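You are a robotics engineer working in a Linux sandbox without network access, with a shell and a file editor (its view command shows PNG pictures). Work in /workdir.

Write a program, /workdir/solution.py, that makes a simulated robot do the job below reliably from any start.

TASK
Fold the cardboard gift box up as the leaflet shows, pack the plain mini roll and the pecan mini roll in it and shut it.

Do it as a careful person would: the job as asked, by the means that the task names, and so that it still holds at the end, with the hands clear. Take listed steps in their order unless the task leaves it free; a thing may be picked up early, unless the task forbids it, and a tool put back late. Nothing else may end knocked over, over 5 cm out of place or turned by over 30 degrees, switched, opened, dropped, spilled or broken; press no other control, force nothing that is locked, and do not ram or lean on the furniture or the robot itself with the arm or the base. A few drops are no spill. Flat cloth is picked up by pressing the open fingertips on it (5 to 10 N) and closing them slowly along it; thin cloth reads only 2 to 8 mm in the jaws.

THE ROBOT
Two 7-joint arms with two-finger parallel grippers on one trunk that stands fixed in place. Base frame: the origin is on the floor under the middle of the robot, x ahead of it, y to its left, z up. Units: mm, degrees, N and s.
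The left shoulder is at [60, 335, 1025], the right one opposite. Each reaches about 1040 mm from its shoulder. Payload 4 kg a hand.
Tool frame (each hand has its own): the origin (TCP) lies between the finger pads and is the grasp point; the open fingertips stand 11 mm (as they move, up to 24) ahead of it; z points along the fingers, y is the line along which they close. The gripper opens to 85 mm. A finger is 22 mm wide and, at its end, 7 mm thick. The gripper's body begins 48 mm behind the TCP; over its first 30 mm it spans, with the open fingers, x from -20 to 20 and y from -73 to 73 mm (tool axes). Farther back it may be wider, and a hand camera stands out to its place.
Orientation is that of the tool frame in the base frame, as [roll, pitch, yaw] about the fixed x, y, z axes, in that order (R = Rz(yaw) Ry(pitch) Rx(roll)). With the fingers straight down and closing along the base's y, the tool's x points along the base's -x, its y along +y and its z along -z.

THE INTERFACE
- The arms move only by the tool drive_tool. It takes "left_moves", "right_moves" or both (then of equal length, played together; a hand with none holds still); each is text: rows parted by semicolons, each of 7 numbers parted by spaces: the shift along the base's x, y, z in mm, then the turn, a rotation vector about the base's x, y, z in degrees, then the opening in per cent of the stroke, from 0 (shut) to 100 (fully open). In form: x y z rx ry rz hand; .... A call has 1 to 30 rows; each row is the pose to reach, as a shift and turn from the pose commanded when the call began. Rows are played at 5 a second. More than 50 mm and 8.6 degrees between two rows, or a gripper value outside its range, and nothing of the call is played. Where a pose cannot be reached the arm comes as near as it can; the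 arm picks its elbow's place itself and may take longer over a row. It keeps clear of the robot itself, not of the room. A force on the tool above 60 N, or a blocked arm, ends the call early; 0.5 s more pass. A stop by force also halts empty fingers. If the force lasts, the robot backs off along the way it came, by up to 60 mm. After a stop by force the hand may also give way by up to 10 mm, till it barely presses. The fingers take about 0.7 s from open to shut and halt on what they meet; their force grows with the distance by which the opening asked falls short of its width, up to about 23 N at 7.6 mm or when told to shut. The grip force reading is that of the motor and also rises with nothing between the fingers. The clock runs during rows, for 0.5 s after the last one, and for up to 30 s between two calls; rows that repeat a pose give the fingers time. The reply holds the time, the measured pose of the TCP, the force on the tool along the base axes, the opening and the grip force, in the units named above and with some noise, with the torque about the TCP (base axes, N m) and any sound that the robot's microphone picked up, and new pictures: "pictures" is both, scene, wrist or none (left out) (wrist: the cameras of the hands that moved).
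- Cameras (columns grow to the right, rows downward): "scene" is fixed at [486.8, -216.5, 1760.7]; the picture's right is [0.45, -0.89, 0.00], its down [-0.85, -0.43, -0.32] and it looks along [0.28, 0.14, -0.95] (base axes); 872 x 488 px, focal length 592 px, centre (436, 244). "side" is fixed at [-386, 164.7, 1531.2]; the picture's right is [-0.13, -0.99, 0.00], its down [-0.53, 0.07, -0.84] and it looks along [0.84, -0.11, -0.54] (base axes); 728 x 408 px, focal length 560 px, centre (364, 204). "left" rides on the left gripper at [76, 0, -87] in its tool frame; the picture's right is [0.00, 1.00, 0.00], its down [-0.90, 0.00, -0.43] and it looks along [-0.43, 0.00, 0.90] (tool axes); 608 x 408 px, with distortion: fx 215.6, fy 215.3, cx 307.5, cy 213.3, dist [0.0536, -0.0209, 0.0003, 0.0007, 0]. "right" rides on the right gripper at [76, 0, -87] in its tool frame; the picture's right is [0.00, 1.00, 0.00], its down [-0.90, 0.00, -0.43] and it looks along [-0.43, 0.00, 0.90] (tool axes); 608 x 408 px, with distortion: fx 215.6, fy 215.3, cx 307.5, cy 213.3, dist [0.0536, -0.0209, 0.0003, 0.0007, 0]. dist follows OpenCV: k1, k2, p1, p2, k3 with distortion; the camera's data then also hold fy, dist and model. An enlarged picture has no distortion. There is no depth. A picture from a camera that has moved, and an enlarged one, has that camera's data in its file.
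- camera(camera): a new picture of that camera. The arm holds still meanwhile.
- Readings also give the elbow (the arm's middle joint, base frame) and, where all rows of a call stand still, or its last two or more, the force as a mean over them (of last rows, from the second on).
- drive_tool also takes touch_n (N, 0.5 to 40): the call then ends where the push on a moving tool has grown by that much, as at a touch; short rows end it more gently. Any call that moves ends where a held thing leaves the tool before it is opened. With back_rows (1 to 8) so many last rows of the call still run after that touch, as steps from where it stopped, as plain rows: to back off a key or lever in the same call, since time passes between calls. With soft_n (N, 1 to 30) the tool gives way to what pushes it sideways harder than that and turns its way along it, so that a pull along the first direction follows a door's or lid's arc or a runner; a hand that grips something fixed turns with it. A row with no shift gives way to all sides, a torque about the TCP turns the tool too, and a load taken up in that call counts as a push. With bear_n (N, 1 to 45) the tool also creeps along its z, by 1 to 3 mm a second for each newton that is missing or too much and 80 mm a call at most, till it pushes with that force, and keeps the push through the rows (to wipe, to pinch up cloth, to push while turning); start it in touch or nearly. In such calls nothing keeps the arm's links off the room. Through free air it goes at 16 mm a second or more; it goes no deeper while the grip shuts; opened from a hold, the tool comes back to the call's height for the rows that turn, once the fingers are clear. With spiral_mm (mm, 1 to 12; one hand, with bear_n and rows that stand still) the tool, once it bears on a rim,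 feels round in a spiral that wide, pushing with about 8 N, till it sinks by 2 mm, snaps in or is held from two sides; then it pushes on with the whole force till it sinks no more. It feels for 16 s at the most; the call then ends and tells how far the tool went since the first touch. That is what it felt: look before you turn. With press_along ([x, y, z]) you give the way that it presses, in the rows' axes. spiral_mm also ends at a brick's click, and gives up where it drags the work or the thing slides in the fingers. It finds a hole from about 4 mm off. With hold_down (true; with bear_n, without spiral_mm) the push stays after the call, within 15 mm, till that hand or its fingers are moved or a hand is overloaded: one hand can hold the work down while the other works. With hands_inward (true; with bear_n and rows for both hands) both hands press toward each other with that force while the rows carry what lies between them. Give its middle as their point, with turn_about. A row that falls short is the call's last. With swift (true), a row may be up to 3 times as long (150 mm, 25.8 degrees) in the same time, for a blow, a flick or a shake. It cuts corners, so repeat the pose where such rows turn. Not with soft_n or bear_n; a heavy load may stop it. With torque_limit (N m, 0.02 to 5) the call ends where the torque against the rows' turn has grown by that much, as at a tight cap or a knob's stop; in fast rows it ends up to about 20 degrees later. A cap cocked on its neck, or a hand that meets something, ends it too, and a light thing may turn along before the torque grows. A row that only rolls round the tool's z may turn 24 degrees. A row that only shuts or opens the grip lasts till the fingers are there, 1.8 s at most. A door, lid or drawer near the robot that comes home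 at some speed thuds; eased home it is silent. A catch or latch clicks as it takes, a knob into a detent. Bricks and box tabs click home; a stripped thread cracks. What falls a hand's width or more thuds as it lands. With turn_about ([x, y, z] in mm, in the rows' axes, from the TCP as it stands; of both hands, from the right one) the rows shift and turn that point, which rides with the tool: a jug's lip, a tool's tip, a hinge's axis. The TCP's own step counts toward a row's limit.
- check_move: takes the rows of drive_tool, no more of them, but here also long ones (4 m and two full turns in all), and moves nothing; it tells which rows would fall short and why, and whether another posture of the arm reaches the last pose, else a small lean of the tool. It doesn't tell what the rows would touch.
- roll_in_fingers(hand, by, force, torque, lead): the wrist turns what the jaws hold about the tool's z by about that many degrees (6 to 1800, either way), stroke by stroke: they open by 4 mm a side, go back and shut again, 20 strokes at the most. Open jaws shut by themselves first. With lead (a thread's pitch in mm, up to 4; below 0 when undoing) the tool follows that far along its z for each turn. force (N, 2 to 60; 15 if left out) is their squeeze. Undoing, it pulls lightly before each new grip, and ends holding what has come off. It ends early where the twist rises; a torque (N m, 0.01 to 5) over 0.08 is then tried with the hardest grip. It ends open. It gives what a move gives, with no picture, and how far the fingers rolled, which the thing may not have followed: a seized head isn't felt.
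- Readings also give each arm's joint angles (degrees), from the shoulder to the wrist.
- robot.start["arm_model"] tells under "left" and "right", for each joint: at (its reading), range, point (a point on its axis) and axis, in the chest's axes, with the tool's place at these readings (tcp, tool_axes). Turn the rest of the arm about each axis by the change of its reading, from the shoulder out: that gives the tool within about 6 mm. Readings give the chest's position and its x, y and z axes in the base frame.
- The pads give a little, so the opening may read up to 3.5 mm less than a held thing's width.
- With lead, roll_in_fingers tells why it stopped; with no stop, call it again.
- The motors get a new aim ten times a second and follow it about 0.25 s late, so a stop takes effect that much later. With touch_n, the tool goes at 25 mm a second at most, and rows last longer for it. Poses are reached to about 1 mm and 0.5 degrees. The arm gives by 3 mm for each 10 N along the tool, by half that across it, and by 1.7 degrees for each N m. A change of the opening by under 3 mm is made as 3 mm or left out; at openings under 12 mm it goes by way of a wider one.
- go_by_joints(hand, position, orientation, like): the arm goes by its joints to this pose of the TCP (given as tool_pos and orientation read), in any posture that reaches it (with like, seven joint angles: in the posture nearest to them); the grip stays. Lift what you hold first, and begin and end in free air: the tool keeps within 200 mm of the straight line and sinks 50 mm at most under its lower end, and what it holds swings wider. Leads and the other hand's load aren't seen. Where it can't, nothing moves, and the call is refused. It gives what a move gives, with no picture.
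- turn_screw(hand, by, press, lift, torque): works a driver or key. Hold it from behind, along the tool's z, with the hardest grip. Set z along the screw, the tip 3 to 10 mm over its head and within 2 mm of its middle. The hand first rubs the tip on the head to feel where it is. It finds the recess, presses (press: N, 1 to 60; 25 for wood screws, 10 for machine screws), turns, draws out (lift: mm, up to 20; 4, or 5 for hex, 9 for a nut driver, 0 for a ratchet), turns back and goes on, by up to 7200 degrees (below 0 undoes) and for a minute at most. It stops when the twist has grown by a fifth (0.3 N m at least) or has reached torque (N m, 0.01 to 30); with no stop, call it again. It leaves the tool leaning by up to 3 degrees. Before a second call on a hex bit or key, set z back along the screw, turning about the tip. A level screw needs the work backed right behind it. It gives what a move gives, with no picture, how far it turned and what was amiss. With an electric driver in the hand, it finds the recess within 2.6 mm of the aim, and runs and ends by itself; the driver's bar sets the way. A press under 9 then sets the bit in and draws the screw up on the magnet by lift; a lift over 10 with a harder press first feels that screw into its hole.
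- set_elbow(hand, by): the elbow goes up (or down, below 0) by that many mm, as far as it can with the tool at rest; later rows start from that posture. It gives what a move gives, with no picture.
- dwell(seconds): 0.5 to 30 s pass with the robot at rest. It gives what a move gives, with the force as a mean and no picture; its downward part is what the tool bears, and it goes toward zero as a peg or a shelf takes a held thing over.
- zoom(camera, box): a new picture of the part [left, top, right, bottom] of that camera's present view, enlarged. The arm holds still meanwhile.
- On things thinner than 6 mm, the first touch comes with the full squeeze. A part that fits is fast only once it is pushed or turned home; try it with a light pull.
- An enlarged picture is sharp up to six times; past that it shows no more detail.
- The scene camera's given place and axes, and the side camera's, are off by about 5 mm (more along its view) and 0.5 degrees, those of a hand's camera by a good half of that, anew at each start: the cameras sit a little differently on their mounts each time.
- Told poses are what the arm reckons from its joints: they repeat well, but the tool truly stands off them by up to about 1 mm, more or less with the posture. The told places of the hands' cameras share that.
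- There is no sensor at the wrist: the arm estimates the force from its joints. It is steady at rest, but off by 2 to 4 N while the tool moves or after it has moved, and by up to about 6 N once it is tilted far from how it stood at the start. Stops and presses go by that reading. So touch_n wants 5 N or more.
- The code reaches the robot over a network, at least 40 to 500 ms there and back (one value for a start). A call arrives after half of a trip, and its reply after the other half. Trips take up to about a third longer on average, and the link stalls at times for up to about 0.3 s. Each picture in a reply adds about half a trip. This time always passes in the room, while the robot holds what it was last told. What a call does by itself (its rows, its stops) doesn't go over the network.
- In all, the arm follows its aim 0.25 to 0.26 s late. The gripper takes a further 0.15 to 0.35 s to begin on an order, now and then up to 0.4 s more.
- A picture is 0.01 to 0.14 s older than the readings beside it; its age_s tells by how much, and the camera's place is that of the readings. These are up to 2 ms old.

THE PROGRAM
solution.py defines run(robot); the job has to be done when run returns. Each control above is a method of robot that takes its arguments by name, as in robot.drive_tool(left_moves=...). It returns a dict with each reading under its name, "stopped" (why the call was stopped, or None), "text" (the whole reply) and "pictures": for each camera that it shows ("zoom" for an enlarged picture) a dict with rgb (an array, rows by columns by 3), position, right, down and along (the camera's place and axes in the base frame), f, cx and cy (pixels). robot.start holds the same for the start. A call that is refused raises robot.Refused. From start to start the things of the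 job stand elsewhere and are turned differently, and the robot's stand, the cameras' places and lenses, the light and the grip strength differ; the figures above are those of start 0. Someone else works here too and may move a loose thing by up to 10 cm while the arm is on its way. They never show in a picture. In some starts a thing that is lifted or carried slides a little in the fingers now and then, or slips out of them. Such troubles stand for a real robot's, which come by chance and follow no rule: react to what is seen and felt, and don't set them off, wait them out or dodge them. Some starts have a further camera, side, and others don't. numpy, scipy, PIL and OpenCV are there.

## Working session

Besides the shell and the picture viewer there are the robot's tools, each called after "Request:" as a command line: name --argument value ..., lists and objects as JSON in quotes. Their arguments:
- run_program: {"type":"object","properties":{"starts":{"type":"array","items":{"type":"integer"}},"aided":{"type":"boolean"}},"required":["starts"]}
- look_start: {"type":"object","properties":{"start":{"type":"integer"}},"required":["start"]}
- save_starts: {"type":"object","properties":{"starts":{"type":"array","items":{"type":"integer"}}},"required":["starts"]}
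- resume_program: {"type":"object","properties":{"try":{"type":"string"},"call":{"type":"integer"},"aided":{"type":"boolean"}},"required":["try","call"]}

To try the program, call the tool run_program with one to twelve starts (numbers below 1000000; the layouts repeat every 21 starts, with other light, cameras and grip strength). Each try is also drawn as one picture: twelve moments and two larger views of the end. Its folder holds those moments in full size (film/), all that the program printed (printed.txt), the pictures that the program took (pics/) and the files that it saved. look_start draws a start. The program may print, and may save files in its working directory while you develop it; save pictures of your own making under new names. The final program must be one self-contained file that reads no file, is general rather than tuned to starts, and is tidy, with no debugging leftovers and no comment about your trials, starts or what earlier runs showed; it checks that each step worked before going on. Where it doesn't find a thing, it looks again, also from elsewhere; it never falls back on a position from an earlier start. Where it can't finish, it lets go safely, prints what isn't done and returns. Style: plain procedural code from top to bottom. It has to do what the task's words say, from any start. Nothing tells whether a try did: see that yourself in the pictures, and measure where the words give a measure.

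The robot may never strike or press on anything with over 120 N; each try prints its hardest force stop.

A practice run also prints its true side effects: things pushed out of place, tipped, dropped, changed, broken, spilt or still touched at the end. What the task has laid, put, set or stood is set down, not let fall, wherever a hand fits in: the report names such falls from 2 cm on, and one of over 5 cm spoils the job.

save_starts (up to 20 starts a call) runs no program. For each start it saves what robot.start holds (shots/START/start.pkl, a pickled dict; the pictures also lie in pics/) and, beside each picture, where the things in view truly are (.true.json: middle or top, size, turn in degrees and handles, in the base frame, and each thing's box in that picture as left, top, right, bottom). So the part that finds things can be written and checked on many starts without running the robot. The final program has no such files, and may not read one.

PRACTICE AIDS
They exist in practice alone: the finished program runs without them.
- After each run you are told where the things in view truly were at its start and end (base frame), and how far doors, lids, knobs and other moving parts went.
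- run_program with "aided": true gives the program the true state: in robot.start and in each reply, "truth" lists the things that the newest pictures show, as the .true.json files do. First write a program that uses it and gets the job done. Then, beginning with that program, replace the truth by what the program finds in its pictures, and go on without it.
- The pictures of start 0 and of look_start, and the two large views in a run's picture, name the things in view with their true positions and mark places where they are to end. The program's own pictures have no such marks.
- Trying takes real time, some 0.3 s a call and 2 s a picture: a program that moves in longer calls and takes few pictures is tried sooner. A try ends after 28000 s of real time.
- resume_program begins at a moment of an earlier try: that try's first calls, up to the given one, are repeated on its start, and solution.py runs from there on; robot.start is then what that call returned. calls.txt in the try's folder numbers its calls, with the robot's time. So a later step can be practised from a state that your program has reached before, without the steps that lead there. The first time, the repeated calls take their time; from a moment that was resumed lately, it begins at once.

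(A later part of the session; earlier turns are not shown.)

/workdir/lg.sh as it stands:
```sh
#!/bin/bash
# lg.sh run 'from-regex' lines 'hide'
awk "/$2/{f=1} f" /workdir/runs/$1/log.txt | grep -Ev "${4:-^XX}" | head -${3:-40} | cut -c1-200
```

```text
truly, at the start (base frame, mm): cardboard gift box middle [532.0, -80.0, 741.0], turned 37.0 degrees; plain mini roll middle [951.0, -200.0, 767.0], turned -129.0 degrees; cardboard gift box inside top [531.0, -78.0, 743.0], turned 37.0 degrees; pecan mini roll middle [851.0, -325.0, 767.0], turned -129.0 degrees; cardboard gift box left front ear middle [499.0, -215.0, 741.0], turned to -0.0 degrees (shut 90.0, open 0.0); cardboard gift box lid middle [431.0, 54.0, 741.0], turned to -0.0 degrees (shut 90.0, open 0.0); cardboard gift box right lid wing middle [507.0, 115.0, 741.0], turned to 0.0 degrees (shut 90.0, open 0.0); cardboard gift box lid flap middle [385.0, 114.0, 741.0], turned to 0.0 degrees (shut 90.0, open 0.0); cardboard gift box back wall middle [480.0, -11.0, 741.0], turned to -0.0 degrees (shut 90.0, open 0.0); cardboard gift box left side middle [446.0, -145.0, 741.0], turned to 0.0 degrees (shut 90.0, open 0.0); cardboard gift box right back ear middle [567.0, 54.0, 741.0], turned to 0.0 degrees (shut 90.0, open 0.0); cardboard gift box left lid wing middle [352.0, -3.0, 741.0], turned to 0.0 degrees (shut 90.0, open 0.0); cardboard gift box wall top middle [601.0, -170.0, 741.0], turned to -0.0 degrees (shut 90.0, open 0.0); cardboard gift box inner wall middle [618.0, -192.0, 741.0], turned to -0.0 degrees (shut 90.0, open 0.0); cardboard gift box front wall middle [585.0, -148.0, 741.0], turned to -0.0 degrees (shut 90.0, open 0.0); cardboard gift box left back ear middle [394.0, -77.0, 741.0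], turned to 0.0 degrees (shut 90.0, open 0.0)
truly, at the end (base frame, mm): cardboard gift box middle [557.0, -76.0, 741.0], turned 138.0 degrees; plain mini roll middle [535.0, -104.0, 762.0], turned -43.0 degrees; cardboard gift box inside top [556.0, -77.0, 743.0], turned 138.0 degrees; pecan mini roll middle [569.0, -63.0, 762.0], turned -43.0 degrees; cardboard gift box back wall middle [515.0, -122.0, 766.0], turned to 88.0 degrees (shut 90.0, open 0.0); cardboard gift box left back ear middle [560.0, -158.0, 766.0], turned to 89.4 degrees (shut 90.0, open 0.0)
truly, parts that move: cardboard gift box left front ear turns from 90 (shut) to 0 (open) degrees: -0 at the start, -36.6 to 150.8 on the way, 89.6 at the end; cardboard gift box lid turns from 90 (shut) to 0 (open) degrees: -0 at the start, -1 to 94.6 on the way, 94.6 at the end; cardboard gift box right lid wing turns from 90 (shut) to 0 (open) degrees: 0 at the start, 0 to 168.8 on the way, 98.3 at the end; cardboard gift box lid flap turns from 90 (shut) to 0 (open) degrees: 0 at the start, -1.1 to 103.8 on the way, 85.2 at the end; cardboard gift box back wall turns from 90 (shut) to 0 (open) degrees: -0 at the start, -1.6 to 88.1 on the way, 88 at the end; cardboard gift box left side turns from 90 (shut) to 0 (open) degrees: 0 at the start, 0 to 148.9 on the way, 89.6 at the end; cardboard gift box right back ear turns from 90 (shut) to 0 (open) degrees: 0 at the start, -27.9 to 149.9 on the way, 89.4 at the end; cardboard gift box left lid wing turns from 90 (shut) to 0 (open) degrees: 0 at the start, 0 to 169.9 on the way, 99.2 at the end

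start 52: the program ran to its end; ended at 1548 s after 761 calls; force stops 0; side effects: none; picture: runs/093_start52/film.png
truly, at the start (base frame, mm): cardboard gift box middle [528.0, 321.0, 741.0], turned 42.0 degrees; plain mini roll middle [828.0, -101.0, 767.0], turned 42.0 degrees; cardboard gift box inside top [527.0, 323.0, 743.0], turned 42.0 degrees; pecan mini roll middle [948.0, 5.0, 767.0], turned 42.0 degrees; cardboard gift box back wall middle [470.0, 385.0, 741.0], turned to -0.0 degrees (shut 90.0, open 0.0); cardboard gift box left side middle [448.0, 248.0, 741.0], turned to 0.0 degrees (shut 90.0, open 0.0); cardboard gift box right side middle [609.0, 394.0, 741.0], turned to 0.0 degrees (shut 90.0, open 0.0); cardboard gift box left back ear middle [390.0, 312.0, 741.0], turned to 0.0 degrees (shut 90.0, open 0.0); cardboard gift box right back ear middle [551.0, 458.0, 741.0], turned to 0.0 degrees (shut 90.0, open 0.0); cardboard gift box front wall middle [586.0, 258.0, 741.0], turned to -0.0 degrees (shut 90.0, open 0.0); cardboard gift box lid middle [416.0, 445.0, 741.0], turned to -0.0 degrees (shut 90.0, open 0.0); cardboard gift box wall top middle [605.0, 237.0, 741.0], turned to -0.0 degrees (shut 90.0, open 0.0); cardboard gift box left front ear middle [507.0, 184.0, 741.0], turned to -0.0 degrees (shut 90.0, open 0.0); cardboard gift box left lid wing middle [342.0, 382.0, 741.0], turned to 0.0 degrees (shut 90.0, open 0.0); cardboard gift box right front ear middle [667.0, 330.0, 741.0], turned to -0.0 degrees (shut 90.0, open 0.0); cardboard gift box right lid wing middle [486.0, 513.0, 741.0], turned to 0.0 degrees (shut 90.0, open 0.0)
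truly, at the end (base frame, mm): cardboard gift box middle [500.0, 153.0, 741.0], turned -59.0 degrees; plain mini roll middle [530.0, 173.0, 762.0], turned 121.0 degrees; cardboard gift box inside top [501.0, 154.0, 743.0], turned -59.0 degrees; pecan mini roll middle [483.0, 148.0, 762.0], turned 121.0 degrees; cardboard gift box left side middle [457.0, 225.0, 766.0], turned to 89.7 degrees (shut 90.0, open 0.0); cardboard gift box left lid wing middle [465.0, 222.0, 770.0], turned to 97.5 degrees (shut 90.0, open 0.0); cardboard gift box left front ear middle [422.0, 170.0, 766.0], turned to 89.6 degrees (shut 90.0, open 0.0); cardboard gift box left back ear middle [521.0, 232.0, 766.0], turned to 89.4 degrees (shut 90.0, open 0.0); cardboard gift box wall top middle [450.0, 123.0, 790.0], turned to 92.9 degrees (shut 90.0, open 0.0); cardboard gift box lid middle [506.0, 157.0, 788.0], turned to 94.8 degrees (shut 90.0, open 0.0); cardboard gift box lid flap middle [457.0, 127.0, 766.0], turned to 84.9 degrees (shut 90.0, open 0.0); cardboard gift box inner wall middle [453.0, 125.0, 766.0], turned to 86.3 degrees (shut 90.0, open 0.0); cardboard gift box front wall middle [447.0, 122.0, 766.0], turned to 89.4 degrees (shut 90.0, open 0.0); cardboard gift box back wall middle [554.0, 185.0, 766.0], turned to 87.6 degrees (shut 90.0, open 0.0)
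truly, parts that move: cardboard gift box back wall turns from 90 (shut) to 0 (open) degrees: -0 at the start, -1.1 to 87.7 on the way, 87.6 at the end; cardboard gift box left side turns from 90 (shut) to 0 (open) degrees: 0 at the start, 0 to 148.6 on the way, 89.7 at the end; cardboard gift box right side turns from 90 (shut) to 0 (open) degrees: 0 at the start, 0 to 146.1 on the way, 89.7 at the end; cardboard gift box left back ear turns from 90 (shut) to 0 (open) degrees: 0 at the start, -35.3 to 150.2 on the way, 89.4 at the end; cardboard gift box right back ear turns from 90 (shut) to 0 (open) degrees: 0 at the start, -27.3 to 150.4 on the way, 89.4 at the end; cardboard gift box front wall turns from 90 (shut) to 0 (open) degrees: -0 at the start, -0.9 to 90.6 on the way, 89.4 at the end; cardboard gift box lid turns from 90 (shut) to 0 (open) degrees: -0 at the start, -0.4 to 94.9 on the way, 94.8 at the end; cardboard gift box wall top turns from 90 (shut) to 0 (open) degrees: -0 at the start, -0.5 to 94.5 on the way, 92.9 at the end

start 54: the program ran to its end; ended at 1331 s after 739 calls; force stops 0; side effects: none; picture: runs/093_start54/film.png
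truly, at the start (base frame, mm): cardboard gift box middle [559.0, 88.0, 741.0], turned 93.0 degrees; plain mini roll middle [928.0, -89.0, 767.0], turned -153.0 degrees; cardboard gift box inside top [557.0, 87.0, 743.0], turned 93.0 degrees; pecan mini roll middle [785.0, -162.0, 767.0], turned -153.0 degrees; cardboard gift box right back ear middle [468.0, 191.0, 741.0], turned to 0.0 degrees (shut 90.0, open 0.0); cardboard gift box back wall middle [473.0, 83.0, 741.0], turned to -0.0 degrees (shut 90.0, open 0.0); cardboard gift box right lid wing middle [384.0, 176.0, 741.0], turned to 0.0 degrees (shut 90.0, open 0.0); cardboard gift box lid middle [392.0, 79.0, 741.0], turned to -0.0 degrees (shut 90.0, open 0.0); cardboard gift box right side middle [553.0, 196.0, 741.0], turned to 0.0 degrees (shut 90.0, open 0.0); cardboard gift box lid flap middle [316.0, 75.0, 741.0], turned to 0.0 degrees (shut 90.0, open 0.0); cardboard gift box left lid wing middle [394.0, -19.0, 741.0], turned to 0.0 degrees (shut 90.0, open 0.0); cardboard gift box left back ear middle [479.0, -25.0, 741.0], turned to 0.0 degrees (shut 90.0, open 0.0); cardboard gift box left side middle [565.0, -21.0, 741.0], turned to 0.0 degrees (shut 90.0, open 0.0); cardboard gift box front wall middle [645.0, 92.0, 741.0], turned to -0.0 degrees (shut 90.0, open 0.0); cardboard gift box right front ear middle [641.0, 201.0, 741.0], turned to -0.0 degrees (shut 90.0, open 0.0); cardboard gift box wall top middle [673.0, 94.0, 741.0], turned to -0.0 degrees (shut 90.0, open 0.0)
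truly, at the end (base frame, mm): cardboard gift box middle [577.0, -53.0, 741.0], turned 150.0 degrees; plain mini roll middle [560.0, -84.0, 762.0], turned 150.0 degrees; cardboard gift box inside top [577.0, -54.0, 743.0], turned 150.0 degrees; pecan mini roll middle [588.0, -38.0, 762.0], turned -30.0 degrees
truly, parts that move: cardboard gift box right back ear turns from 90 (shut) to 0 (open) degrees: 0 at the start, -29 to 149.8 on the way, 89.4 at the end; cardboard gift box back wall turns from 90 (shut) to 0 (open) degrees: -0 at the start, -1.2 to 89.2 on the way, 87.8 at the end; cardboard gift box right lid wing turns from 90 (shut) to 0 (open) degrees: 0 at the start, 0 to 163.7 on the way, 95 at the end; cardboard gift box lid turns from 90 (shut) to 0 (open) degrees: -0 at the start, -0.3 to 94.3 on the way, 94.3 at the end; cardboard gift box right side turns from 90 (shut) to 0 (open) degrees: 0 at the start, 0 to 147.1 on the way, 89.6 at the end; cardboard gift box lid flap turns from 90 (shut) to 0 (open) degrees: 0 at the start, -1.5 to 104.2 on the way, 85.4 at the end; cardboard gift box left lid wing turns from 90 (shut) to 0 (open) degrees: 0 at the start, 0 to 171.7 on the way, 100.1 at the end; cardboard gift box left back ear turns from 90 (shut) to 0 (open) degrees: 0 at the start, -27.9 to 150.1 on the way, 89.4 at the end

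start 55: the program ran to its end; ended at 1415 s after 723 calls; force stops 0; side effects: none; picture: runs/093_start55/film.png
truly, at the start (base frame, mm): cardboard gift box middle [612.0, 59.0, 741.0], turned 29.0 degrees; plain mini roll middle [839.0, -164.0, 767.0], turned 30.0 degrees; cardboard gift box inside top [611.0, 60.0, 743.0], turned 29.0 degrees; pecan mini roll middle [977.0, -83.0, 767.0], turned 30.0 degrees; cardboard gift box lid middle [531.0, 205.0, 741.0], turned to -0.0 degrees (shut 90.0, open 0.0); cardboard gift box lid flap middle [494.0, 272.0, 741.0], turned to 0.0 degrees (shut 90.0, open 0.0); cardboard gift box left lid wing middle [444.0, 161.0, 741.0], turned to 0.0 degrees (shut 90.0, open 0.0); cardboard gift box back wall middle [570.0, 134.0, 741.0], turned to -0.0 degrees (shut 90.0, open 0.0); cardboard gift box right lid wing middle [615.0, 255.0, 741.0], turned to 0.0 degrees (shut 90.0, open 0.0); cardboard gift box left back ear middle [475.0, 82.0, 741.0], turned to 0.0 degrees (shut 90.0, open 0.0); cardboard gift box right back ear middle [665.0, 186.0, 741.0], turned to 0.0 degrees (shut 90.0, open 0.0); cardboard gift box left front ear middle [559.0, -70.0, 741.0], turned to -0.0 degrees (shut 90.0, open 0.0); cardboard gift box left side middle [516.0, 6.0, 741.0], turned to 0.0 degrees (shut 90.0, open 0.0); cardboard gift box right side middle [707.0, 111.0, 741.0], turned to 0.0 degrees (shut 90.0, open 0.0); cardboard gift box inner wall middle [680.0, -65.0, 741.0], turned to -0.0 degrees (shut 90.0, open 0.0); cardboard gift box wall top middle [667.0, -41.0, 741.0], turned to -0.0 degrees (shut 90.0, open 0.0)
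truly, at the end (base frame, mm): cardboard gift box middle [550.0, 55.0, 741.0], turned -44.0 degrees; plain mini roll middle [576.0, 79.0, 762.0], turned -44.0 degrees; cardboard gift box inside top [551.0, 56.0, 743.0], turned -44.0 degrees; pecan mini roll middle [538.0, 42.0, 762.0], turned -44.0 degrees; cardboard gift box left side middle [489.0, 113.0, 766.0], turned to 89.7 degrees (shut 90.0, open 0.0); cardboard gift box left lid wing middle [498.0, 112.0, 770.0], turned to 99.2 degrees (shut 90.0, open 0.0); cardboard gift box left back ear middle [549.0, 136.0, 766.0], turned to 89.4 degrees (shut 90.0, open 0.0)
truly, parts that move: cardboard gift box lid turns from 90 (shut) to 0 (open) degrees: -0 at the start, -0.7 to 95.2 on the way, 95.1 at the end; cardboard gift box lid flap turns from 90 (shut) to 0 (open) degrees: 0 at the start, -2 to 105.9 on the way, 84.5 at the end; cardboard gift box left lid wing turns from 90 (shut) to 0 (open) degrees: 0 at the start, 0 to 169.4 on the way, 99.2 at the end; cardboard gift box back wall turns from 90 (shut) to 0 (open) degrees: -0 at the start, -1.8 to 87.7 on the way, 87.6 at the end; cardboard gift box right lid wing turns from 90 (shut) to 0 (open) degrees: 0 at the start, 0 to 169.3 on the way, 99.3 at the end; cardboard gift box left back ear turns from 90 (shut) to 0 (open) degrees: 0 at the start, -27.9 to 149.5 on the way, 89.4 at the end; cardboard gift box right back ear turns from 90 (shut) to 0 (open) degrees: 0 at the start, -20.8 to 150.3 on the way, 89.4 at the end; cardboard gift box left front ear turns from 90 (shut) to 0 (open) degrees: -0 at the start, -27.9 to 150.3 on the way, 89.6 at the end

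start 80: the program ran to its end; ended at 1637 s after 760 calls; force stops 0; side effects: none; picture: runs/093_start80/film.png
truly, at the start (base frame, mm): cardboard gift box middle [582.0, 95.0, 741.0], turned 69.0 degrees; plain mini roll middle [844.0, -72.0, 767.0], turned -60.0 degrees; cardboard gift box inside top [580.0, 95.0, 743.0], turned 69.0 degrees; pecan mini roll middle [923.0, -211.0, 767.0], turned -60.0 degrees; cardboard gift box lid middle [426.0, 155.0, 741.0], turned to -0.0 degrees (shut 90.0, open 0.0); cardboard gift box lid flap middle [354.0, 183.0, 741.0], turned to 0.0 degrees (shut 90.0, open 0.0); cardboard gift box right lid wing middle [458.0, 247.0, 741.0], turned to 0.0 degrees (shut 90.0, open 0.0); cardboard gift box back wall middle [501.0, 126.0, 741.0], turned to -0.0 degrees (shut 90.0, open 0.0); cardboard gift box left lid wing middle [388.0, 65.0, 741.0], turned to 0.0 degrees (shut 90.0, open 0.0); cardboard gift box right back ear middle [541.0, 227.0, 741.0], turned to 0.0 degrees (shut 90.0, open 0.0); cardboard gift box left side middle [542.0, -7.0, 741.0], turned to 0.0 degrees (shut 90.0, open 0.0); cardboard gift box left front ear middle [624.0, -38.0, 741.0], turned to -0.0 degrees (shut 90.0, open 0.0); cardboard gift box left back ear middle [462.0, 25.0, 741.0], turned to 0.0 degrees (shut 90.0, open 0.0); cardboard gift box right side middle [621.0, 196.0, 741.0], turned to 0.0 degrees (shut 90.0, open 0.0); cardboard gift box front wall middle [662.0, 63.0, 741.0], turned to -0.0 degrees (shut 90.0, open 0.0); cardboard gift box wall top middle [688.0, 53.0, 741.0], turned to -0.0 degrees (shut 90.0, open 0.0)
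truly, at the end (base frame, mm): cardboard gift box middle [605.0, -5.0, 741.0], turned 138.0 degrees; plain mini roll middle [579.0, -29.0, 762.0], turned -42.0 degrees; cardboard gift box inside top [604.0, -6.0, 743.0], turned 138.0 degrees; pecan mini roll middle [617.0, 10.0, 762.0], turned 138.0 degrees
truly, parts that move: cardboard gift box lid turns from 90 (shut) to 0 (open) degrees: -0 at the start, -0.4 to 94.3 on the way, 94.3 at the end; cardboard gift box lid flap turns from 90 (shut) to 0 (open) degrees: 0 at the start, -1.8 to 105.1 on the way, 85.4 at the end; cardboard gift box right lid wing turns from 90 (shut) to 0 (open) degrees: 0 at the start, 0 to 164.5 on the way, 96.1 at the end; cardboard gift box back wall turns from 90 (shut) to 0 (open) degrees: -0 at the start, -1.5 to 88.4 on the way, 87.7 at the end; cardboard gift box left lid wing turns from 90 (shut) to 0 (open) degrees: 0 at the start, 0 to 172 on the way, 101.1 at the end; cardboard gift box right back ear turns from 90 (shut) to 0 (open) degrees: 0 at the start, -27.9 to 150.5 on the way, 89.4 at the end; cardboard gift box left side turns from 90 (shut) to 0 (open) degrees: 0 at the start, 0 to 146.7 on the way, 89.6 at the end; cardboard gift box left front ear turns from 90 (shut) to 0 (open) degrees: -0 at the start, -27.9 to 150.2 on the way, 89.6 at the end

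start 72: the program ran to its end; ended at 1249 s after 678 calls; force stops 0; side effects: none; picture: runs/093_start72/film.png
truly, at the start (base frame, mm): cardboard gift box middle [453.0, -201.0, 741.0], turned -28.0 degrees; plain mini roll middle [692.0, -737.0, 767.0], turned 148.0 degrees; cardboard gift box inside top [453.0, -199.0, 743.0], turned -28.0 degrees; pecan mini roll middle [557.0, -652.0, 767.0], turned 148.0 degrees; cardboard gift box left back ear middle [397.0, -74.0, 741.0], turned to 0.0 degrees (shut 90.0, open 0.0); cardboard gift box left lid wing middle [446.0, -5.0, 741.0], turned to 0.0 degrees (shut 90.0, open 0.0); cardboard gift box left side middle [356.0, -150.0, 741.0], turned to 0.0 degrees (shut 90.0, open 0.0); cardboard gift box lid middle [531.0, -53.0, 741.0], turned to -0.0 degrees (shut 90.0, open 0.0); cardboard gift box back wall middle [493.0, -124.0, 741.0], turned to -0.0 degrees (shut 90.0, open 0.0); narrow serving board middle [625.0, -694.0, 744.0], turned 58.0 degrees; cardboard gift box lid flap middle [566.0, 15.0, 741.0], turned to 0.0 degrees (shut 90.0, open 0.0); cardboard gift box left front ear middle [316.0, -227.0, 741.0], turned to -0.0 degrees (shut 90.0, open 0.0); cardboard gift box right lid wing middle [618.0, -95.0, 741.0], turned to 0.0 degrees (shut 90.0, open 0.0); cardboard gift box front wall middle [412.0, -277.0, 741.0], turned to -0.0 degrees (shut 90.0, open 0.0); cardboard gift box right back ear middle [588.0, -175.0, 741.0], turned to 0.0 degrees (shut 90.0, open 0.0); cardboard gift box wall top middle [399.0, -302.0, 741.0], turned to -0.0 degrees (shut 90.0, open 0.0)
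truly, at the end (base frame, mm): cardboard gift box middle [553.0, -98.0, 741.0], turned 137.0 degrees; plain mini roll middle [528.0, -124.0, 762.0], turned 137.0 degrees; cardboard gift box inside top [551.0, -99.0, 743.0], turned 137.0 degrees; pecan mini roll middle [562.0, -82.0, 762.0], turned 137.0 degrees; cardboard gift box back wall middle [510.0, -144.0, 766.0], turned to 87.7 degrees (shut 90.0, open 0.0); cardboard gift box left back ear middle [555.0, -179.0, 766.0], turned to 89.4 degrees (shut 90.0, open 0.0); cardboard gift box right back ear middle [471.0, -103.0, 766.0], turned to 89.4 degrees (shut 90.0, open 0.0)
truly, parts that move: cardboard gift box left back ear turns from 90 (shut) to 0 (open) degrees: 0 at the start, -31.1 to 150.2 on the way, 89.4 at the end; cardboard gift box left lid wing turns from 90 (shut) to 0 (open) degrees: 0 at the start, 0 to 171.8 on the way, 100.1 at the end; cardboard gift box left side turns from 90 (shut) to 0 (open) degrees: 0 at the start, 0 to 147.6 on the way, 89.7 at the end; cardboard gift box lid turns from 90 (shut) to 0 (open) degrees: -0 at the start, -0.7 to 95.2 on the way, 95.2 at the end; cardboard gift box back wall turns from 90 (shut) to 0 (open) degrees: -0 at the start, -0.9 to 87.7 on the way, 87.7 at the end; cardboard gift box lid flap turns from 90 (shut) to 0 (open) degrees: 0 at the start, -1.9 to 105.2 on the way, 84.3 at the end; cardboard gift box left front ear turns from 90 (shut) to 0 (open) degrees: -0 at the start, -31.2 to 150.4 on the way, 89.6 at the end; cardboard gift box right lid wing turns from 90 (shut) to 0 (open) degrees: 0 at the start, 0 to 169.3 on the way, 99.2 at the end

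start 45: the program ran to its end; ended at 1248 s after 708 calls; force stops 0; side effects: none; picture: runs/093_start45/film.png
truly, at the start (base frame, mm): cardboard gift box middle [614.0, 179.0, 741.0], turned -163.0 degrees; plain mini roll middle [870.0, -194.0, 767.0], turned 163.0 degrees; cardboard gift box inside top [614.0, 177.0, 743.0], turned -163.0 degrees; pecan mini roll middle [718.0, -147.0, 767.0], turned 163.0 degrees; cardboard gift box right side middle [510.0, 148.0, 741.0], turned to 0.0 degrees (shut 90.0, open 0.0); cardboard gift box right front ear middle [485.0, 232.0, 741.0], turned to -0.0 degrees (shut 90.0, open 0.0); cardboard gift box front wall middle [589.0, 262.0, 741.0], turned to -0.0 degrees (shut 90.0, open 0.0); cardboard gift box wall top middle [581.0, 288.0, 741.0], turned to -0.0 degrees (shut 90.0, open 0.0); cardboard gift box right back ear middle [534.0, 66.0, 741.0], turned to 0.0 degrees (shut 90.0, open 0.0); cardboard gift box inner wall middle [573.0, 315.0, 741.0], turned to -0.0 degrees (shut 90.0, open 0.0); cardboard gift box back wall middle [638.0, 96.0, 741.0], turned to -0.0 degrees (shut 90.0, open 0.0); cardboard gift box right lid wing middle [569.0, -12.0, 741.0], turned to 0.0 degrees (shut 90.0, open 0.0); cardboard gift box left side middle [718.0, 210.0, 741.0], turned to 0.0 degrees (shut 90.0, open 0.0); cardboard gift box left front ear middle [693.0, 294.0, 741.0], turned to -0.0 degrees (shut 90.0, open 0.0); cardboard gift box lid middle [661.0, 19.0, 741.0], turned to -0.0 degrees (shut 90.0, open 0.0); cardboard gift box left back ear middle [742.0, 128.0, 741.0], turned to 0.0 degrees (shut 90.0, open 0.0)
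truly, at the end (base frame, mm): cardboard gift box middle [576.0, 47.0, 741.0], turned 150.0 degrees; plain mini roll middle [558.0, 16.0, 762.0], turned -30.0 degrees; cardboard gift box inside top [575.0, 46.0, 743.0], turned 150.0 degrees; pecan mini roll middle [579.0, 66.0, 762.0], turned 151.0 degrees
truly, parts that move: cardboard gift box right side turns from 90 (shut) to 0 (open) degrees: 0 at the start, 0 to 147 on the way, 89.7 at the end; cardboard gift box right front ear turns from 90 (shut) to 0 (open) degrees: -0 at the start, -28.7 to 150.2 on the way, 89.6 at the end; cardboard gift box front wall turns from 90 (shut) to 0 (open) degrees: -0 at the start, -1.5 to 90.6 on the way, 89.4 at the end; cardboard gift box wall top turns from 90 (shut) to 0 (open) degrees: -0 at the start, -0.4 to 94.8 on the way, 92.8 at the end; cardboard gift box right back ear turns from 90 (shut) to 0 (open) degrees: 0 at the start, -28.6 to 149.4 on the way, 89.5 at the end; cardboard gift box inner wall turns from 90 (shut) to 0 (open) degrees: -0 at the start, -0.7 to 126.4 on the way, 86.4 at the end; cardboard gift box back wall turns from 90 (shut) to 0 (open) degrees: -0 at the start, -0.9 to 88.7 on the way, 88.5 at the end; cardboard gift box right lid wing turns from 90 (shut) to 0 (open) degrees: 0 at the start, 0 to 169.4 on the way, 99.2 at the end

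start 46: the program ran to its end; ended at 22 s after 16 calls; force stops 0; side effects: none; picture: runs/093_start46/film.png
truly, at the start (base frame, mm): cardboard gift box middle [583.0, -18.0, 741.0], turned -170.0 degrees; plain mini roll middle [850.0, -222.0, 767.0], turned -63.0 degrees; cardboard gift box inside top [583.0, -20.0, 743.0], turned -170.0 degrees; pecan mini roll middle [923.0, -365.0, 767.0], turned -63.0 degrees; cardboard gift box inner wall middle [559.0, 121.0, 741.0], turned to -0.0 degrees (shut 90.0, open 0.0); cardboard gift box wall top middle [564.0, 94.0, 741.0], turned to -0.0 degrees (shut 90.0, open 0.0); cardboard gift box front wall middle [568.0, 67.0, 741.0], turned to -0.0 degrees (shut 90.0, open 0.0); cardboard gift box right front ear middle [461.0, 49.0, 741.0], turned to -0.0 degrees (shut 90.0, open 0.0); cardboard gift box left front ear middle [675.0, 86.0, 741.0], turned to -0.0 degrees (shut 90.0, open 0.0); cardboard gift box right side middle [476.0, -37.0, 741.0], turned to 0.0 degrees (shut 90.0, open 0.0); leaflet middle [773.0, 233.0, 873.0], turned -36.0 degrees; cardboard gift box left side middle [690.0, 0.0, 741.0], turned to 0.0 degrees (shut 90.0, open 0.0); cardboard gift box back wall middle [597.0, -104.0, 741.0], turned to -0.0 degrees (shut 90.0, open 0.0); cardboard gift box right back ear middle [490.0, -121.0, 741.0], turned to 0.0 degrees (shut 90.0, open 0.0); cardboard gift box left back ear middle [704.0, -85.0, 741.0], turned to 0.0 degrees (shut 90.0, open 0.0); cardboard gift box right lid wing middle [515.0, -203.0, 741.0], turned to 0.0 degrees (shut 90.0, open 0.0)
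truly, at the end (base frame, mm): cardboard gift box middle [583.0, -18.0, 741.0], turned -170.0 degrees; plain mini roll middle [850.0, -222.0, 767.0], turned -63.0 degrees; cardboard gift box inside top [583.0, -20.0, 743.0], turned -170.0 degrees; pecan mini roll middle [923.0, -365.0, 767.0], turned -63.0 degrees; cardboard gift box right lid wing middle [515.0, -203.0, 741.0], turned to 0.0 degrees (shut 90.0, open 0.0); cardboard gift box right back ear middle [490.0, -121.0, 741.0], turned to 0.0 degrees (shut 90.0, open 0.0); cardboard gift box lid flap middle [624.0, -259.0, 741.0], turned to 0.0 degrees (shut 90.0, open 0.0); cardboard gift box lid middle [611.0, -183.0, 741.0], turned to -0.0 degrees (shut 90.0, open 0.0)
truly, parts that move: cardboard gift box inner wall turns from 90 (shut) to 0 (open) degrees: -0 at the start, -0 to -0 on the way, -0 at the end; cardboard gift box wall top turns from 90 (shut) to 0 (open) degrees: -0 at the start, -0 to -0 on the way, -0 at the end; cardboard gift box front wall turns from 90 (shut) to 0 (open) degrees: -0 at the start, -0 to -0 on the way, -0 at the end; cardboard gift box right front ear turns from 90 (shut) to 0 (open) degrees: -0 at the start, -0 to -0 on the way, -0 at the end; cardboard gift box left front ear turns from 90 (shut) to 0 (open) degrees: -0 at the start, -0 to -0 on the way, -0 at the end; cardboard gift box right side turns from 90 (shut) to 0 (open) degrees: 0 at the start, 0 to 0 on the way, 0 at the end; cardboard gift box left side turns from 90 (shut) to 0 (open) degrees: 0 at the start, 0 to 0 on the way, 0 at the end; cardboard gift box back wall turns from 90 (shut) to 0 (open) degrees: -0 at the start, -0 to -0 on the way, -0 at the end

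start 43: the program ran to its end; ended at 1345 s after 699 calls; force stops 0; side effects: none; picture: runs/093_start43/film.png
truly, at the start (base frame, mm): cardboard gift box middle [534.0, -49.0, 741.0], turned 59.0 degrees; plain mini roll middle [730.0, -224.0, 767.0], turned -64.0 degrees; cardboard gift box inside top [533.0, -48.0, 743.0], turned 59.0 degrees; pecan mini roll middle [800.0, -367.0, 767.0], turned -64.0 degrees; cardboard gift box right lid wing middle [438.0, 122.0, 741.0], turned to 0.0 degrees (shut 90.0, open 0.0); cardboard gift box right back ear middle [516.0, 88.0, 741.0], turned to 0.0 degrees (shut 90.0, open 0.0); cardboard gift box lid middle [390.0, 37.0, 741.0], turned to -0.0 degrees (shut 90.0, open 0.0); cardboard gift box back wall middle [460.0, -5.0, 741.0], turned to -0.0 degrees (shut 90.0, open 0.0); cardboard gift box lid flap middle [324.0, 76.0, 741.0], turned to 0.0 degrees (shut 90.0, open 0.0); cardboard gift box right side middle [590.0, 45.0, 741.0], turned to 0.0 degrees (shut 90.0, open 0.0); leaflet middle [689.0, 239.0, 873.0], turned -62.0 degrees; cardboard gift box left front ear middle [554.0, -187.0, 741.0], turned to -0.0 degrees (shut 90.0, open 0.0); cardboard gift box left lid wing middle [338.0, -45.0, 741.0], turned to 0.0 degrees (shut 90.0, open 0.0); cardboard gift box left back ear middle [405.0, -98.0, 741.0], turned to 0.0 degrees (shut 90.0, open 0.0); cardboard gift box left side middle [478.0, -142.0, 741.0], turned to 0.0 degrees (shut 90.0, open 0.0); cardboard gift box right front ear middle [665.0, 0.0, 741.0], turned to -0.0 degrees (shut 90.0, open 0.0)
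truly, at the end (base frame, mm): cardboard gift box middle [575.0, -50.0, 741.0], turned 151.0 degrees; plain mini roll middle [549.0, -77.0, 762.0], turned -29.0 degrees; cardboard gift box inside top [574.0, -52.0, 743.0], turned 151.0 degrees; pecan mini roll middle [585.0, -36.0, 762.0], turned -29.0 degrees
truly, parts that move: cardboard gift box right lid wing turns from 90 (shut) to 0 (open) degrees: 0 at the start, 0 to 169.7 on the way, 98.3 at the end; cardboard gift box right back ear turns from 90 (shut) to 0 (open) degrees: 0 at the start, -28.2 to 149.8 on the way, 89.4 at the end; cardboard gift box lid turns from 90 (shut) to 0 (open) degrees: -0 at the start, -0.4 to 94.9 on the way, 94.9 at the end; cardboard gift box back wall turns from 90 (shut) to 0 (open) degrees: -0 at the start, -1.2 to 88.2 on the way, 87.9 at the end; cardboard gift box lid flap turns from 90 (shut) to 0 (open) degrees: 0 at the start, -1.4 to 102.9 on the way, 84.8 at the end; cardboard gift box right side turns from 90 (shut) to 0 (open) degrees: 0 at the start, 0 to 146.9 on the way, 89.7 at the end; cardboard gift box left front ear turns from 90 (shut) to 0 (open) degrees: -0 at the start, -34.2 to 150.6 on the way, 89.6 at the end; cardboard gift box left lid wing turns from 90 (shut) to 0 (open) degrees: 0 at the start, 0 to 170 on the way, 99.7 at the end
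```

```bash
cd /workdir; for s in 42 44 48 49 52 54 55 80 72 45 46 43; do echo "--- $s"; grep -E "Could|Giving|again|STOP|MEET|out of reach" runs/093_start$s/log.txt | cut -c1-170 | uniq -c | head -12; done
```

```text
--- 42
      1 again #310 | l[-63. -54.  76.] e[ 4.3 -7.9 20.5] F[-0.7 -4.6 27.5] w0.0 | r[ 42. -56.  36.] e[ 0.   0.  -0.1] F[ 1.5 -1.1 -1.8] w9.3 | box[-2.  3.  2.] y0 t0
      1 again #327 | l[-62. -55.  69.] e[ 2.1 -6.1 17.9] F[-1.9 -2.3 27.5] w0.0 | r[ 38. -52.  44.] e[0.  0.1 0. ] F[ 2.4 -0.  -1. ] w9.3 | box[-3.  8.  2.] y-2 t0
      1 again #343 | l[-62. -54.  76.] e[ 4.  -5.7 18. ] F[-0.6 -2.3 25.3] w0.0 | r[ 41. -56.  44.] e[-0.  -0.1  0. ] F[ 0.6 -1.3  0. ] w9.3 | box[-2.  3.  2.] y0 t0
      1 Could not pack the plain roll: the plain roll is not where it was.
      3 Could not pack the plain roll: the plain roll is out of reach.
      1 Giving up: the hands cannot pack the plain roll. Not done: pack the plain roll; pack the pecan roll; shut the lid.
--- 44
      1     STOP stopped in row 3 (right hand): the held thing left the tool; the commanded pose is now the measured 
      1 again #399 | l[ 64. -55.  76.] e[ 2.3 -3.9 15.1] F[-2.3 -4.5 26.1] w0.0 | r[-38. -56.  42.] e[0.1 0.1 0. ] F[-1.  -2.8  0.3] w9.3 | box[1. 2. 1.] y0 t0
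      1     STOP stopped in row 3 (left hand): the held thing left the tool; the commanded pose is now the measured o
--- 48
      2     left hand out of reach, approached as far as the arm can: row 1
      2     right hand out of reach, approached as far as the arm can: row 1
      1     right hand out of reach, approached as far as the arm can: row 3 (row 3: joint 1 at its end (1 is at the shoulder); short by 14.0 mm and 1.0 degrees)
      1     right hand out of reach, approached as far as the arm can: row 1
      1     right hand out of reach, approached as far as the arm can: row 1 (row 1: joint 1 at its end (1 is at the shoulder); short by 39.0 mm and 3.0 degrees)
      1     right hand out of reach, approached as far as the arm can: row 1
      1     right hand out of reach, approached as far as the arm can: row 1 (row 1: joint 1 at its end (1 is at the shoulder); short by 40.0 mm and 3.0 degrees)
      1 Could not raise the back wall: no free way for the right hand.
      1     right hand out of reach, approached as far as the arm can: row 1
      1 Could not pack the pecan roll: the pecan roll slipped out.
      2 Could not pack the pecan roll: the pecan roll is not where it was.
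      1 Could not pack the pecan roll: the pecan roll is out of reach.
--- 49
      1 again #388 | r[ 62. -55.  74.] e[-3.2 -4.  13. ] F[-0.5 -2.6 25. ] w0.0 | l[-35. -54.  35.] e[0.1 0.1 0. ] F[ 0.4 -0.1  4.6] w9.2 | box[3. 4. 1.] y1 t0
      1 again #404 | r[ 62. -54.  70.] e[-2.6 -0.2 12.8] F[ 2.1  0.3 26.6] w0.0 | l[-30. -51.  43.] e[ 0.  -0.1  0. ] F[-0.6  0.6  4.8] w9.2 | box[6. 9. 2.] y2 t0
      1 again #419 | r[ 62. -55.  74.] e[-3.7 -2.3 12.9] F[-2.2 -1.9 24.9] w0.0 | l[-35. -52.  36.] e[0.  0.  0.1] F[0.6 0.2 5. ] w9.2 | box[3. 7. 2.] y0 t0
      1 again #435 | r[ 62. -55.  70.] e[-1.8 -1.2 12.8] F[ 1.3  0.  24.9] w0.0 | l[-31. -51.  43.] e[ 0.  -0.1  0. ] F[-1.5  0.6  3.3] w9.6 | box[5. 9. 2.] y2 t0
      1 again #451 | r[ 62. -55.  74.] e[-5.2 -3.3 14.7] F[-2.5 -2.4 28.3] w0.0 | l[-35. -53.  36.] e[0. 0. 0.] F[-0.9  0.8  4.5] w9.2 | box[3. 5. 1.] y0 t0
      1 Could not lock the front wall: the tabs do not click home.
      1 again #518 | r[ 61. -55.  74.] e[-5.6 -6.4 17.1] F[-2.5 -5.4 25.6] w0.0 | l[-35. -54.  45.] e[-0.  -0.2  0. ] F[-1.   0.1  2.2] w9.2 | box[2. 5. 2.] y1 t0
      1 again #533 | r[ 61. -56.  74.] e[-4.8 -5.8 13.3] F[-0.8 -3.6 23.2] w0.0 | l[-36. -54.  44.] e[-0.  -0.2  0. ] F[-2.6  2.2  2.9] w9.2 | box[2. 4. 2.] y0 t0
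      1 again #549 | r[ 61. -55.  74.] e[-5.3 -7.5 16.2] F[-1.7 -5.4 27.3] w0.0 | l[-35. -54.  46.] e[-0.  -0.2  0. ] F[-2.6  2.2  3.1] w9.2 | box[2. 5. 2.] y0 t0
      1     STOP stopped in row 3 (right hand): the held thing left the tool; the commanded pose is now the measured 
--- 52
      1 again #391 | r[ 61. -55.  74.] e[-6.1 -5.5 17. ] F[-1.7 -5.2 22.6] w0.0 | l[-35. -52.  38.] e[-0.1  0.1  0. ] F[2.2 3.3 1.4] w9.2 | box[4. 6. 1.] y0 t0
      1 again #408 | r[ 61. -56.  71.] e[-6.8 -7.2 18.8] F[-0.8 -6.7 24.2] w0.0 | l[-35. -51.  38.] e[-0.   0.1  0. ] F[ 2.1 -0.   1.2] w9.2 | box[4. 8. 1.] y1 t0
      1 again #425 | r[ 61. -54.  70.] e[-7.  -1.4 18.3] F[ 0.6 -1.4 21.8] w0.0 | l[-35. -48.  37.] e[ 0.  -0.1  0. ] F[-0.2  2.3  1.6] w9.2 | box[ 4. 11.  2.] y1 t0
      1     STOP stopped in row 3 (left hand): the held thing left the tool; the commanded pose is now the measured o
--- 54
      1     STOP stopped in row 3 (right hand): the held thing left the tool; the commanded pose is now the measured 
--- 55
      1 again #383 | l[-63. -54.  76.] e[ 1.6 -9.3 21.5] F[-0.7 -6.5 26.1] w0.0 | r[ 38. -56.  42.] e[0.1 0.1 0. ] F[ 1.5 -1.2  0.3] w9.1 | box[-1.  3.  1.] y0 t0
      1 again #400 | l[-63. -56.  71.] e[ 2.1 -8.8 17.5] F[-1.2 -6.3 21.7] w0.0 | r[ 36. -54.  45.] e[0.1 0.1 0. ] F[ 1.9  1.1 -1.1] w9.1 | box[-2.  5.  1.] y-1 t0
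      1     STOP stopped in row 3 (left hand): the held thing left the tool; the commanded pose is now the measured o
--- 80
      1 again #376 | l[-62. -55.  75.] e[  3.3 -10.5  21.6] F[-1.6 -7.5 27.9] w0.0 | r[ 43. -56.  39.] e[ 0.   0.1 -0.1] F[-1.1 -0.7  1.4] w9.4 | box[0. 2. 1.] y0 t0 IW=111
      1     STOP stopped in row 3 (right hand): the held thing left the tool; the commanded pose is now the measured 
      1     left hand out of reach, approached as far as the arm can: row 3 (row 3: joint 1 at its end (1 is at the shoulder); short by 6.0 mm and 1.0 degrees)
      1     left hand out of reach, approached as far as the arm can: row 1
      1     left hand out of reach, approached as far as the arm can: row 1 (row 1: joint 1 at its end (1 is at the shoulder); short by 39.0 mm and 4.0 degrees)
      1     left hand out of reach, approached as far as the arm can: row 1
      1     left hand out of reach, approached as far as the arm can: row 1 (row 1: joint 1 at its end (1 is at the shoulder); short by 38.0 mm and 3.0 degrees)
      1 Could not raise the back wall: no free way for the left hand.
      1     left hand out of reach, approached as far as the arm can: row 1
      1     STOP stopped in row 3 (right hand): the held thing left the tool; the commanded pose is now the measured 
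--- 72
      1     STOP stopped in row 7 (right hand): the held thing left the tool; the commanded pose is now the measured 
      1     STOP stopped in row 3 (right hand): the held thing left the tool; the commanded pose is now the measured 
      1 again #346 | l[-61. -55.  76.] e[ 4.7 -2.5 14.3] F[-1.  -1.4 25. ] w0.0 | r[ 39. -56.  43.] e[-0.1  0.1  0. ] F[-1.1  0.5 -0.4] w9.4 | box[-0.  2.  1.] y0 t0
      1 Could not fold in the left wing: the carton is not where it was.
      1     STOP stopped in row 3 (right hand): the held thing left the tool; the commanded pose is now the measured 
--- 45
      1     STOP stopped in row 7 (left hand): the held thing left the tool; the commanded pose is now the measured o
      1 again #344 | r[-64. -61.  75.] e[ 1.4 -9.7 22.9] F[ 1.  -6.  22.7] w0.0 | l[ 41. -57.  45.] e[-0.   0.3  0. ] F[-2.1 -0.7 -0.6] w9.2 | box[1. 2. 1.] y-1 t0
--- 46
      1     right hand out of reach, approached as far as the arm can: row 9 (row 9: joint 6, 7 at its end (1 is at the shoulder); short by 2.0 mm and 3.0 degrees)
      1     right hand out of reach, approached as far as the arm can: row 1
      1     right hand out of reach, approached as far as the arm can: row 1 (row 1: joint 6, 7 at its end (1 is at the shoulder); short by 4.0 mm and 7.0 degrees)
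      1     right hand out of reach, approached as far as the arm can: row 1
      1     right hand out of reach, approached as far as the arm can: row 1 (row 1: joint 6, 7 at its end (1 is at the shoulder); short by 4.0 mm and 7.0 degrees)
      1 Giving up: no free way for the right hand. Not done: raise the left side; raise the right side; turn in the left front ear; turn in the right front ear; turn in the left 
      1     right hand out of reach, approached as far as the arm can: row 1
      1     right hand out of reach, approached as far as the arm can: row 1 (row 1: joint 6, 7 at its end (1 is at the shoulder); short by 4.0 mm and 7.0 degrees)
      1     right hand out of reach, approached as far as the arm can: row 1
      1     right hand out of reach, approached as far as the arm can: row 1 (row 1: joint 6, 7 at its end (1 is at the shoulder); short by 4.0 mm and 7.0 degrees)
      1     right hand out of reach, approached as far as the arm can: row 1
      1     right hand out of reach, approached as far as the arm can: row 1 (row 1: joint 6, 7 at its end (1 is at the shoulder); short by 4.0 mm and 7.0 degrees)
--- 43
      1 again #352 | l[ 64. -57.  74.] e[ 1.6 -8.7 16.6] F[-0.2 -9.1 26.7] w0.0 | r[-40. -55.  34.] e[ 0.1  0.4 -0.2] F[2.  0.6 1.3] w9.2 | box[-1.  3.  1.] y0 t0 IW=117
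      1 again #365 | l[ 63. -55.  50.] e[ 0.1  0.2 -0.1] F[ 1.7 -2.1  1.9] w0.0 | r[-41. -57.  45.] e[-0.6  0.3 -0.4] F[-1.7  0.1 -1.1] w14.4 | box[11. -8.  2.] y-12 t0 WT=64 IW=
      1     STOP stopped in row 2 (right hand): the held thing left the tool; the commanded pose is now the measured 
      1     STOP stopped in row 3 (right hand): the held thing left the tool; the commanded pose is now the measured 
```

```bash
cd /workdir && cat runs/093_start46/log.txt | cut -c1-300; cat runs/093_start46/calls.txt | cut -c1-160; for s in 42 48; do echo "--- $s"; ./lg.sh 093_start$s '== pack the plain' 70 'stroke|holder|glance'; done
```

```text
    right hand out of reach, approached as far as the arm can: row 9 (row 9: joint 6, 7 at its end (1 is at the shoulder); short by 2.0 mm and 3.0 degrees)
    right hand out of reach, approached as far as the arm can: row 1
    right hand out of reach, approached as far as the arm can: row 1 (row 1: joint 6, 7 at its end (1 is at the shoulder); short by 4.0 mm and 7.0 degrees)
    right hand out of reach, approached as far as the arm can: row 1
    right hand out of reach, approached as far as the arm can: row 1 (row 1: joint 6, 7 at its end (1 is at the shoulder); short by 4.0 mm and 7.0 degrees)
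Giving up: no free way for the right hand. Not done: raise the left side; raise the right side; turn in the left front ear; turn in the right front ear; turn in the left back ear; turn in the right back ear; raise the front wall; bend the inner wall; lock the front wall; raise the back wall; fold in
    right hand out of reach, approached as far as the arm can: row 1
    right hand out of reach, approached as far as the arm can: row 1 (row 1: joint 6, 7 at its end (1 is at the shoulder); short by 4.0 mm and 7.0 degrees)
    right hand out of reach, approached as far as the arm can: row 1
    right hand out of reach, approached as far as the arm can: row 1 (row 1: joint 6, 7 at its end (1 is at the shoulder); short by 4.0 mm and 7.0 degrees)
    right hand out of reach, approached as far as the arm can: row 1
    right hand out of reach, approached as far as the arm can: row 1 (row 1: joint 6, 7 at its end (1 is at the shoulder); short by 4.0 mm and 7.0 degrees)
1 2.9 s set_elbow
2 5.6 s drive_tool
3 8.2 s drive_tool
4 9.5 s drive_tool
5 11.8 s set_elbow
6 14.4 s drive_tool
7 15.2 s set_elbow
8 16.0 s drive_tool
9 16.9 s set_elbow
10 17.6 s drive_tool
11 18.5 s set_elbow
12 19.2 s drive_tool
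13 20.1 s set_elbow
14 20.9 s drive_tool
15 21.7 s set_elbow
16 22.5 s drive_tool
--- 42
== pack the plain roll
  find plain [989. -88.  70.] 767.0 [ 0.3 -0.9  0.   0.5  0. ]
NEARER right [989. -88.] 70.5 -> 2.7279152867928387 [749.  62.] 30.5 (np.float64(-42.5), -25, 180)
  check plain [-0.6 -1.3  0.   1.   0. ]
   wedge 34.5 34.6 34.9 1.4 [-1.4  0.8  3.6]
   lifted 0.1 34.6
  check plain [-0.3 -2.2  0.  -1.5  0. ]
   wedge 32.1 32.3 32.3 0.0 [-0.2 -0.3 -0.2]
   lifted 0.0 32.3
Could not pack the plain roll: the plain roll is not where it was.
SEEN #574 [580. -30. 135.] [-1.1 -0.8 -0.5] WT 86/91 BW 32/39 LID 10/1
== pack the plain roll
  find plain [1023. -117.   65.] 767.0 [0. 0. 0. 2. 0.]
Could not pack the plain roll: the plain roll is out of reach.
SEEN #586 [580. -30. 135.] [-1.  -0.5 -0.6] WT 86/91 BW 32/39 LID 10/1
== pack the plain roll
  find plain [1022. -117.   64.] 767.0 [ 0.2 -0.4  0.   1.5  0. ]
Could not pack the plain roll: the plain roll is out of reach.
SEEN #598 [581. -30. 135.] [-1.6 -0.8 -0.6] WT 86/91 BW 33/39 LID 9/1
== pack the plain roll
  find plain [1023. -118.   64.] 767.0 [0.4 0.2 0.  1.5 0. ]
Could not pack the plain roll: the plain roll is out of reach.
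SEEN #610 [581. -30. 135.] [-1.5 -1.1 -0.6] WT 86/91 BW 33/39 LID 9/1
== pack the plain roll
Giving up: the hands cannot pack the plain roll. Not done: pack the plain roll; pack the pecan roll; shut the lid.
--- 48
== pack the plain roll
  find plain [ 893. -190.   84.] 767.0 [ 1.   0.1  0.  -0.5  0. ]
NEARER right [ 893. -190.] 84.5 -> 0.8315455818363343 [ 743. -190.] 104.5 (np.float64(-25.0), -10, 0)
  check plain [ 0.  -0.5  0.   0.   0. ]
   wedge 35.6 35.9 37.2 3.6 [-1.2 -0.4  2.6]
   lifted 2.3 36.9
   carried 2.3
   down 36.9 [0.5 0.8 3.3]
  find plain [ 744. -184.  102.] 759.0 [ 0.3 -1.1  0.  -0.5  0. ]
DIRECT right 0.02894301491771709 (0, 0, 0)
PLAN 0.0 [0. 0.] right [468.  15.] -44 
  check plain [-0.7 -0.9  0.   0.5  0. ]
   wedge 36.3 36.4 37.2 2.5 [2.  0.3 3.5]
   lifted 2.0 37.2
   carried 2.2
   down 37.2 [ 1.  -0.1 -1.7]
SEEN #631 [468.  15. -44.] [ 0.3 -0.4 -0.3] WT 86/93 IW 94/86 ('plain', array([  6.,  38., 180.]))
== pack the pecan roll
  find pecan [908. -30.  84.] 767.0 [ 1.5 -0.4  0.  -1.   0. ]
NEARER right [907.5 -30.5] 84.0 -> 1.4107592576107826 [ 727.5 -120.5] 104.0 (np.float64(-32.5), -20, 0)
  check pecan [ 0.1 -1.   0.  -0.5  0. ]
   wedge 35.2 35.1 35.9 1.9 [-1.6 -1.9  4.9]
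   lifted 0.8 35.6
  check pecan [ 0.  -0.5  0.   0.   0. ]
   wedge 33.1 33.5 34.1 1.3 [ 1.1 -1.1  4.5]
   lifted 1.5 34.1
   carried 0.1
Could not pack the pecan roll: the pecan roll slipped out.
SEEN #674 [468.  15. -44.] [ 0.2 -0.4 -0.3] WT 86/93 IW 94/86 ('plain', array([   6.,   37., -180.]))
== pack the pecan roll
  find pecan [932. -63.  86.] 767.0 [ 1.   0.6  0.  -0.5  0. ]
NEARER right [931.5 -63. ] 85.5 -> 1.4498520070089205 [ 721.5 -153. ] 105.5 (np.float64(-35.0), -20, 0)
  check pecan [-1.  -0.6  0.  -0.5  0. ]
   wedge 35.0 35.1 35.6 1.2 [-0.3 -0.7  1.6]
   lifted 0.5 35.1
  check pecan [ 0.5 -1.   0.  -0.5  0. ]
   wedge 32.6 32.8 33.3 1.7 [0.8 0.2 5.4]
   lifted 0.3 32.8
Could not pack the pecan roll: the pecan roll is not where it was.
SEEN #718 [468.  15. -44.] [ 0.3 -0.3 -0.3] WT 86/93 IW 94/86 ('plain', array([   6.,   37., -180.]))
== pack the pecan roll
  find pecan [960. -85.  87.] 767.0 [1.  0.1 0.  0.  0. ]
NEARER right [960. -85.] 87.0 -> 1.4156841139754026 [ 750. -205.] 107.0 (np.float64(-40.0), -20, 0)
  check pecan [ 0.1 -1.   0.  -0.5  0. ]
   wedge 34.7 34.3 34.8 1.6 [0.4 0.6 2.3]
   lifted 0.1 34.3
Could not pack the pecan roll: the pecan roll is not where it was.
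SEEN #749 [468.  15. -44.] [ 0.5 -0.6 -0.2] WT 86/93 IW 94/86 ('plain', array([  6.,  37., 180.]))
== pack the pecan roll
  find pecan [1047.  -97.   86.] 759.0 [  1.1  -1.9   0.    0.  140. ]
Could not pack the pecan roll: the pecan roll is out of reach.
SEEN #759 [468.  15. -44.] [ 0.1 -0.2 -0.2] WT 86/93 IW 94/86 ('plain', array([  6.,  38., 180.]))
== pack the pecan roll
Giving up: the hands cannot pack the pecan roll. Not done: pack the pecan roll; shut the lid.
```

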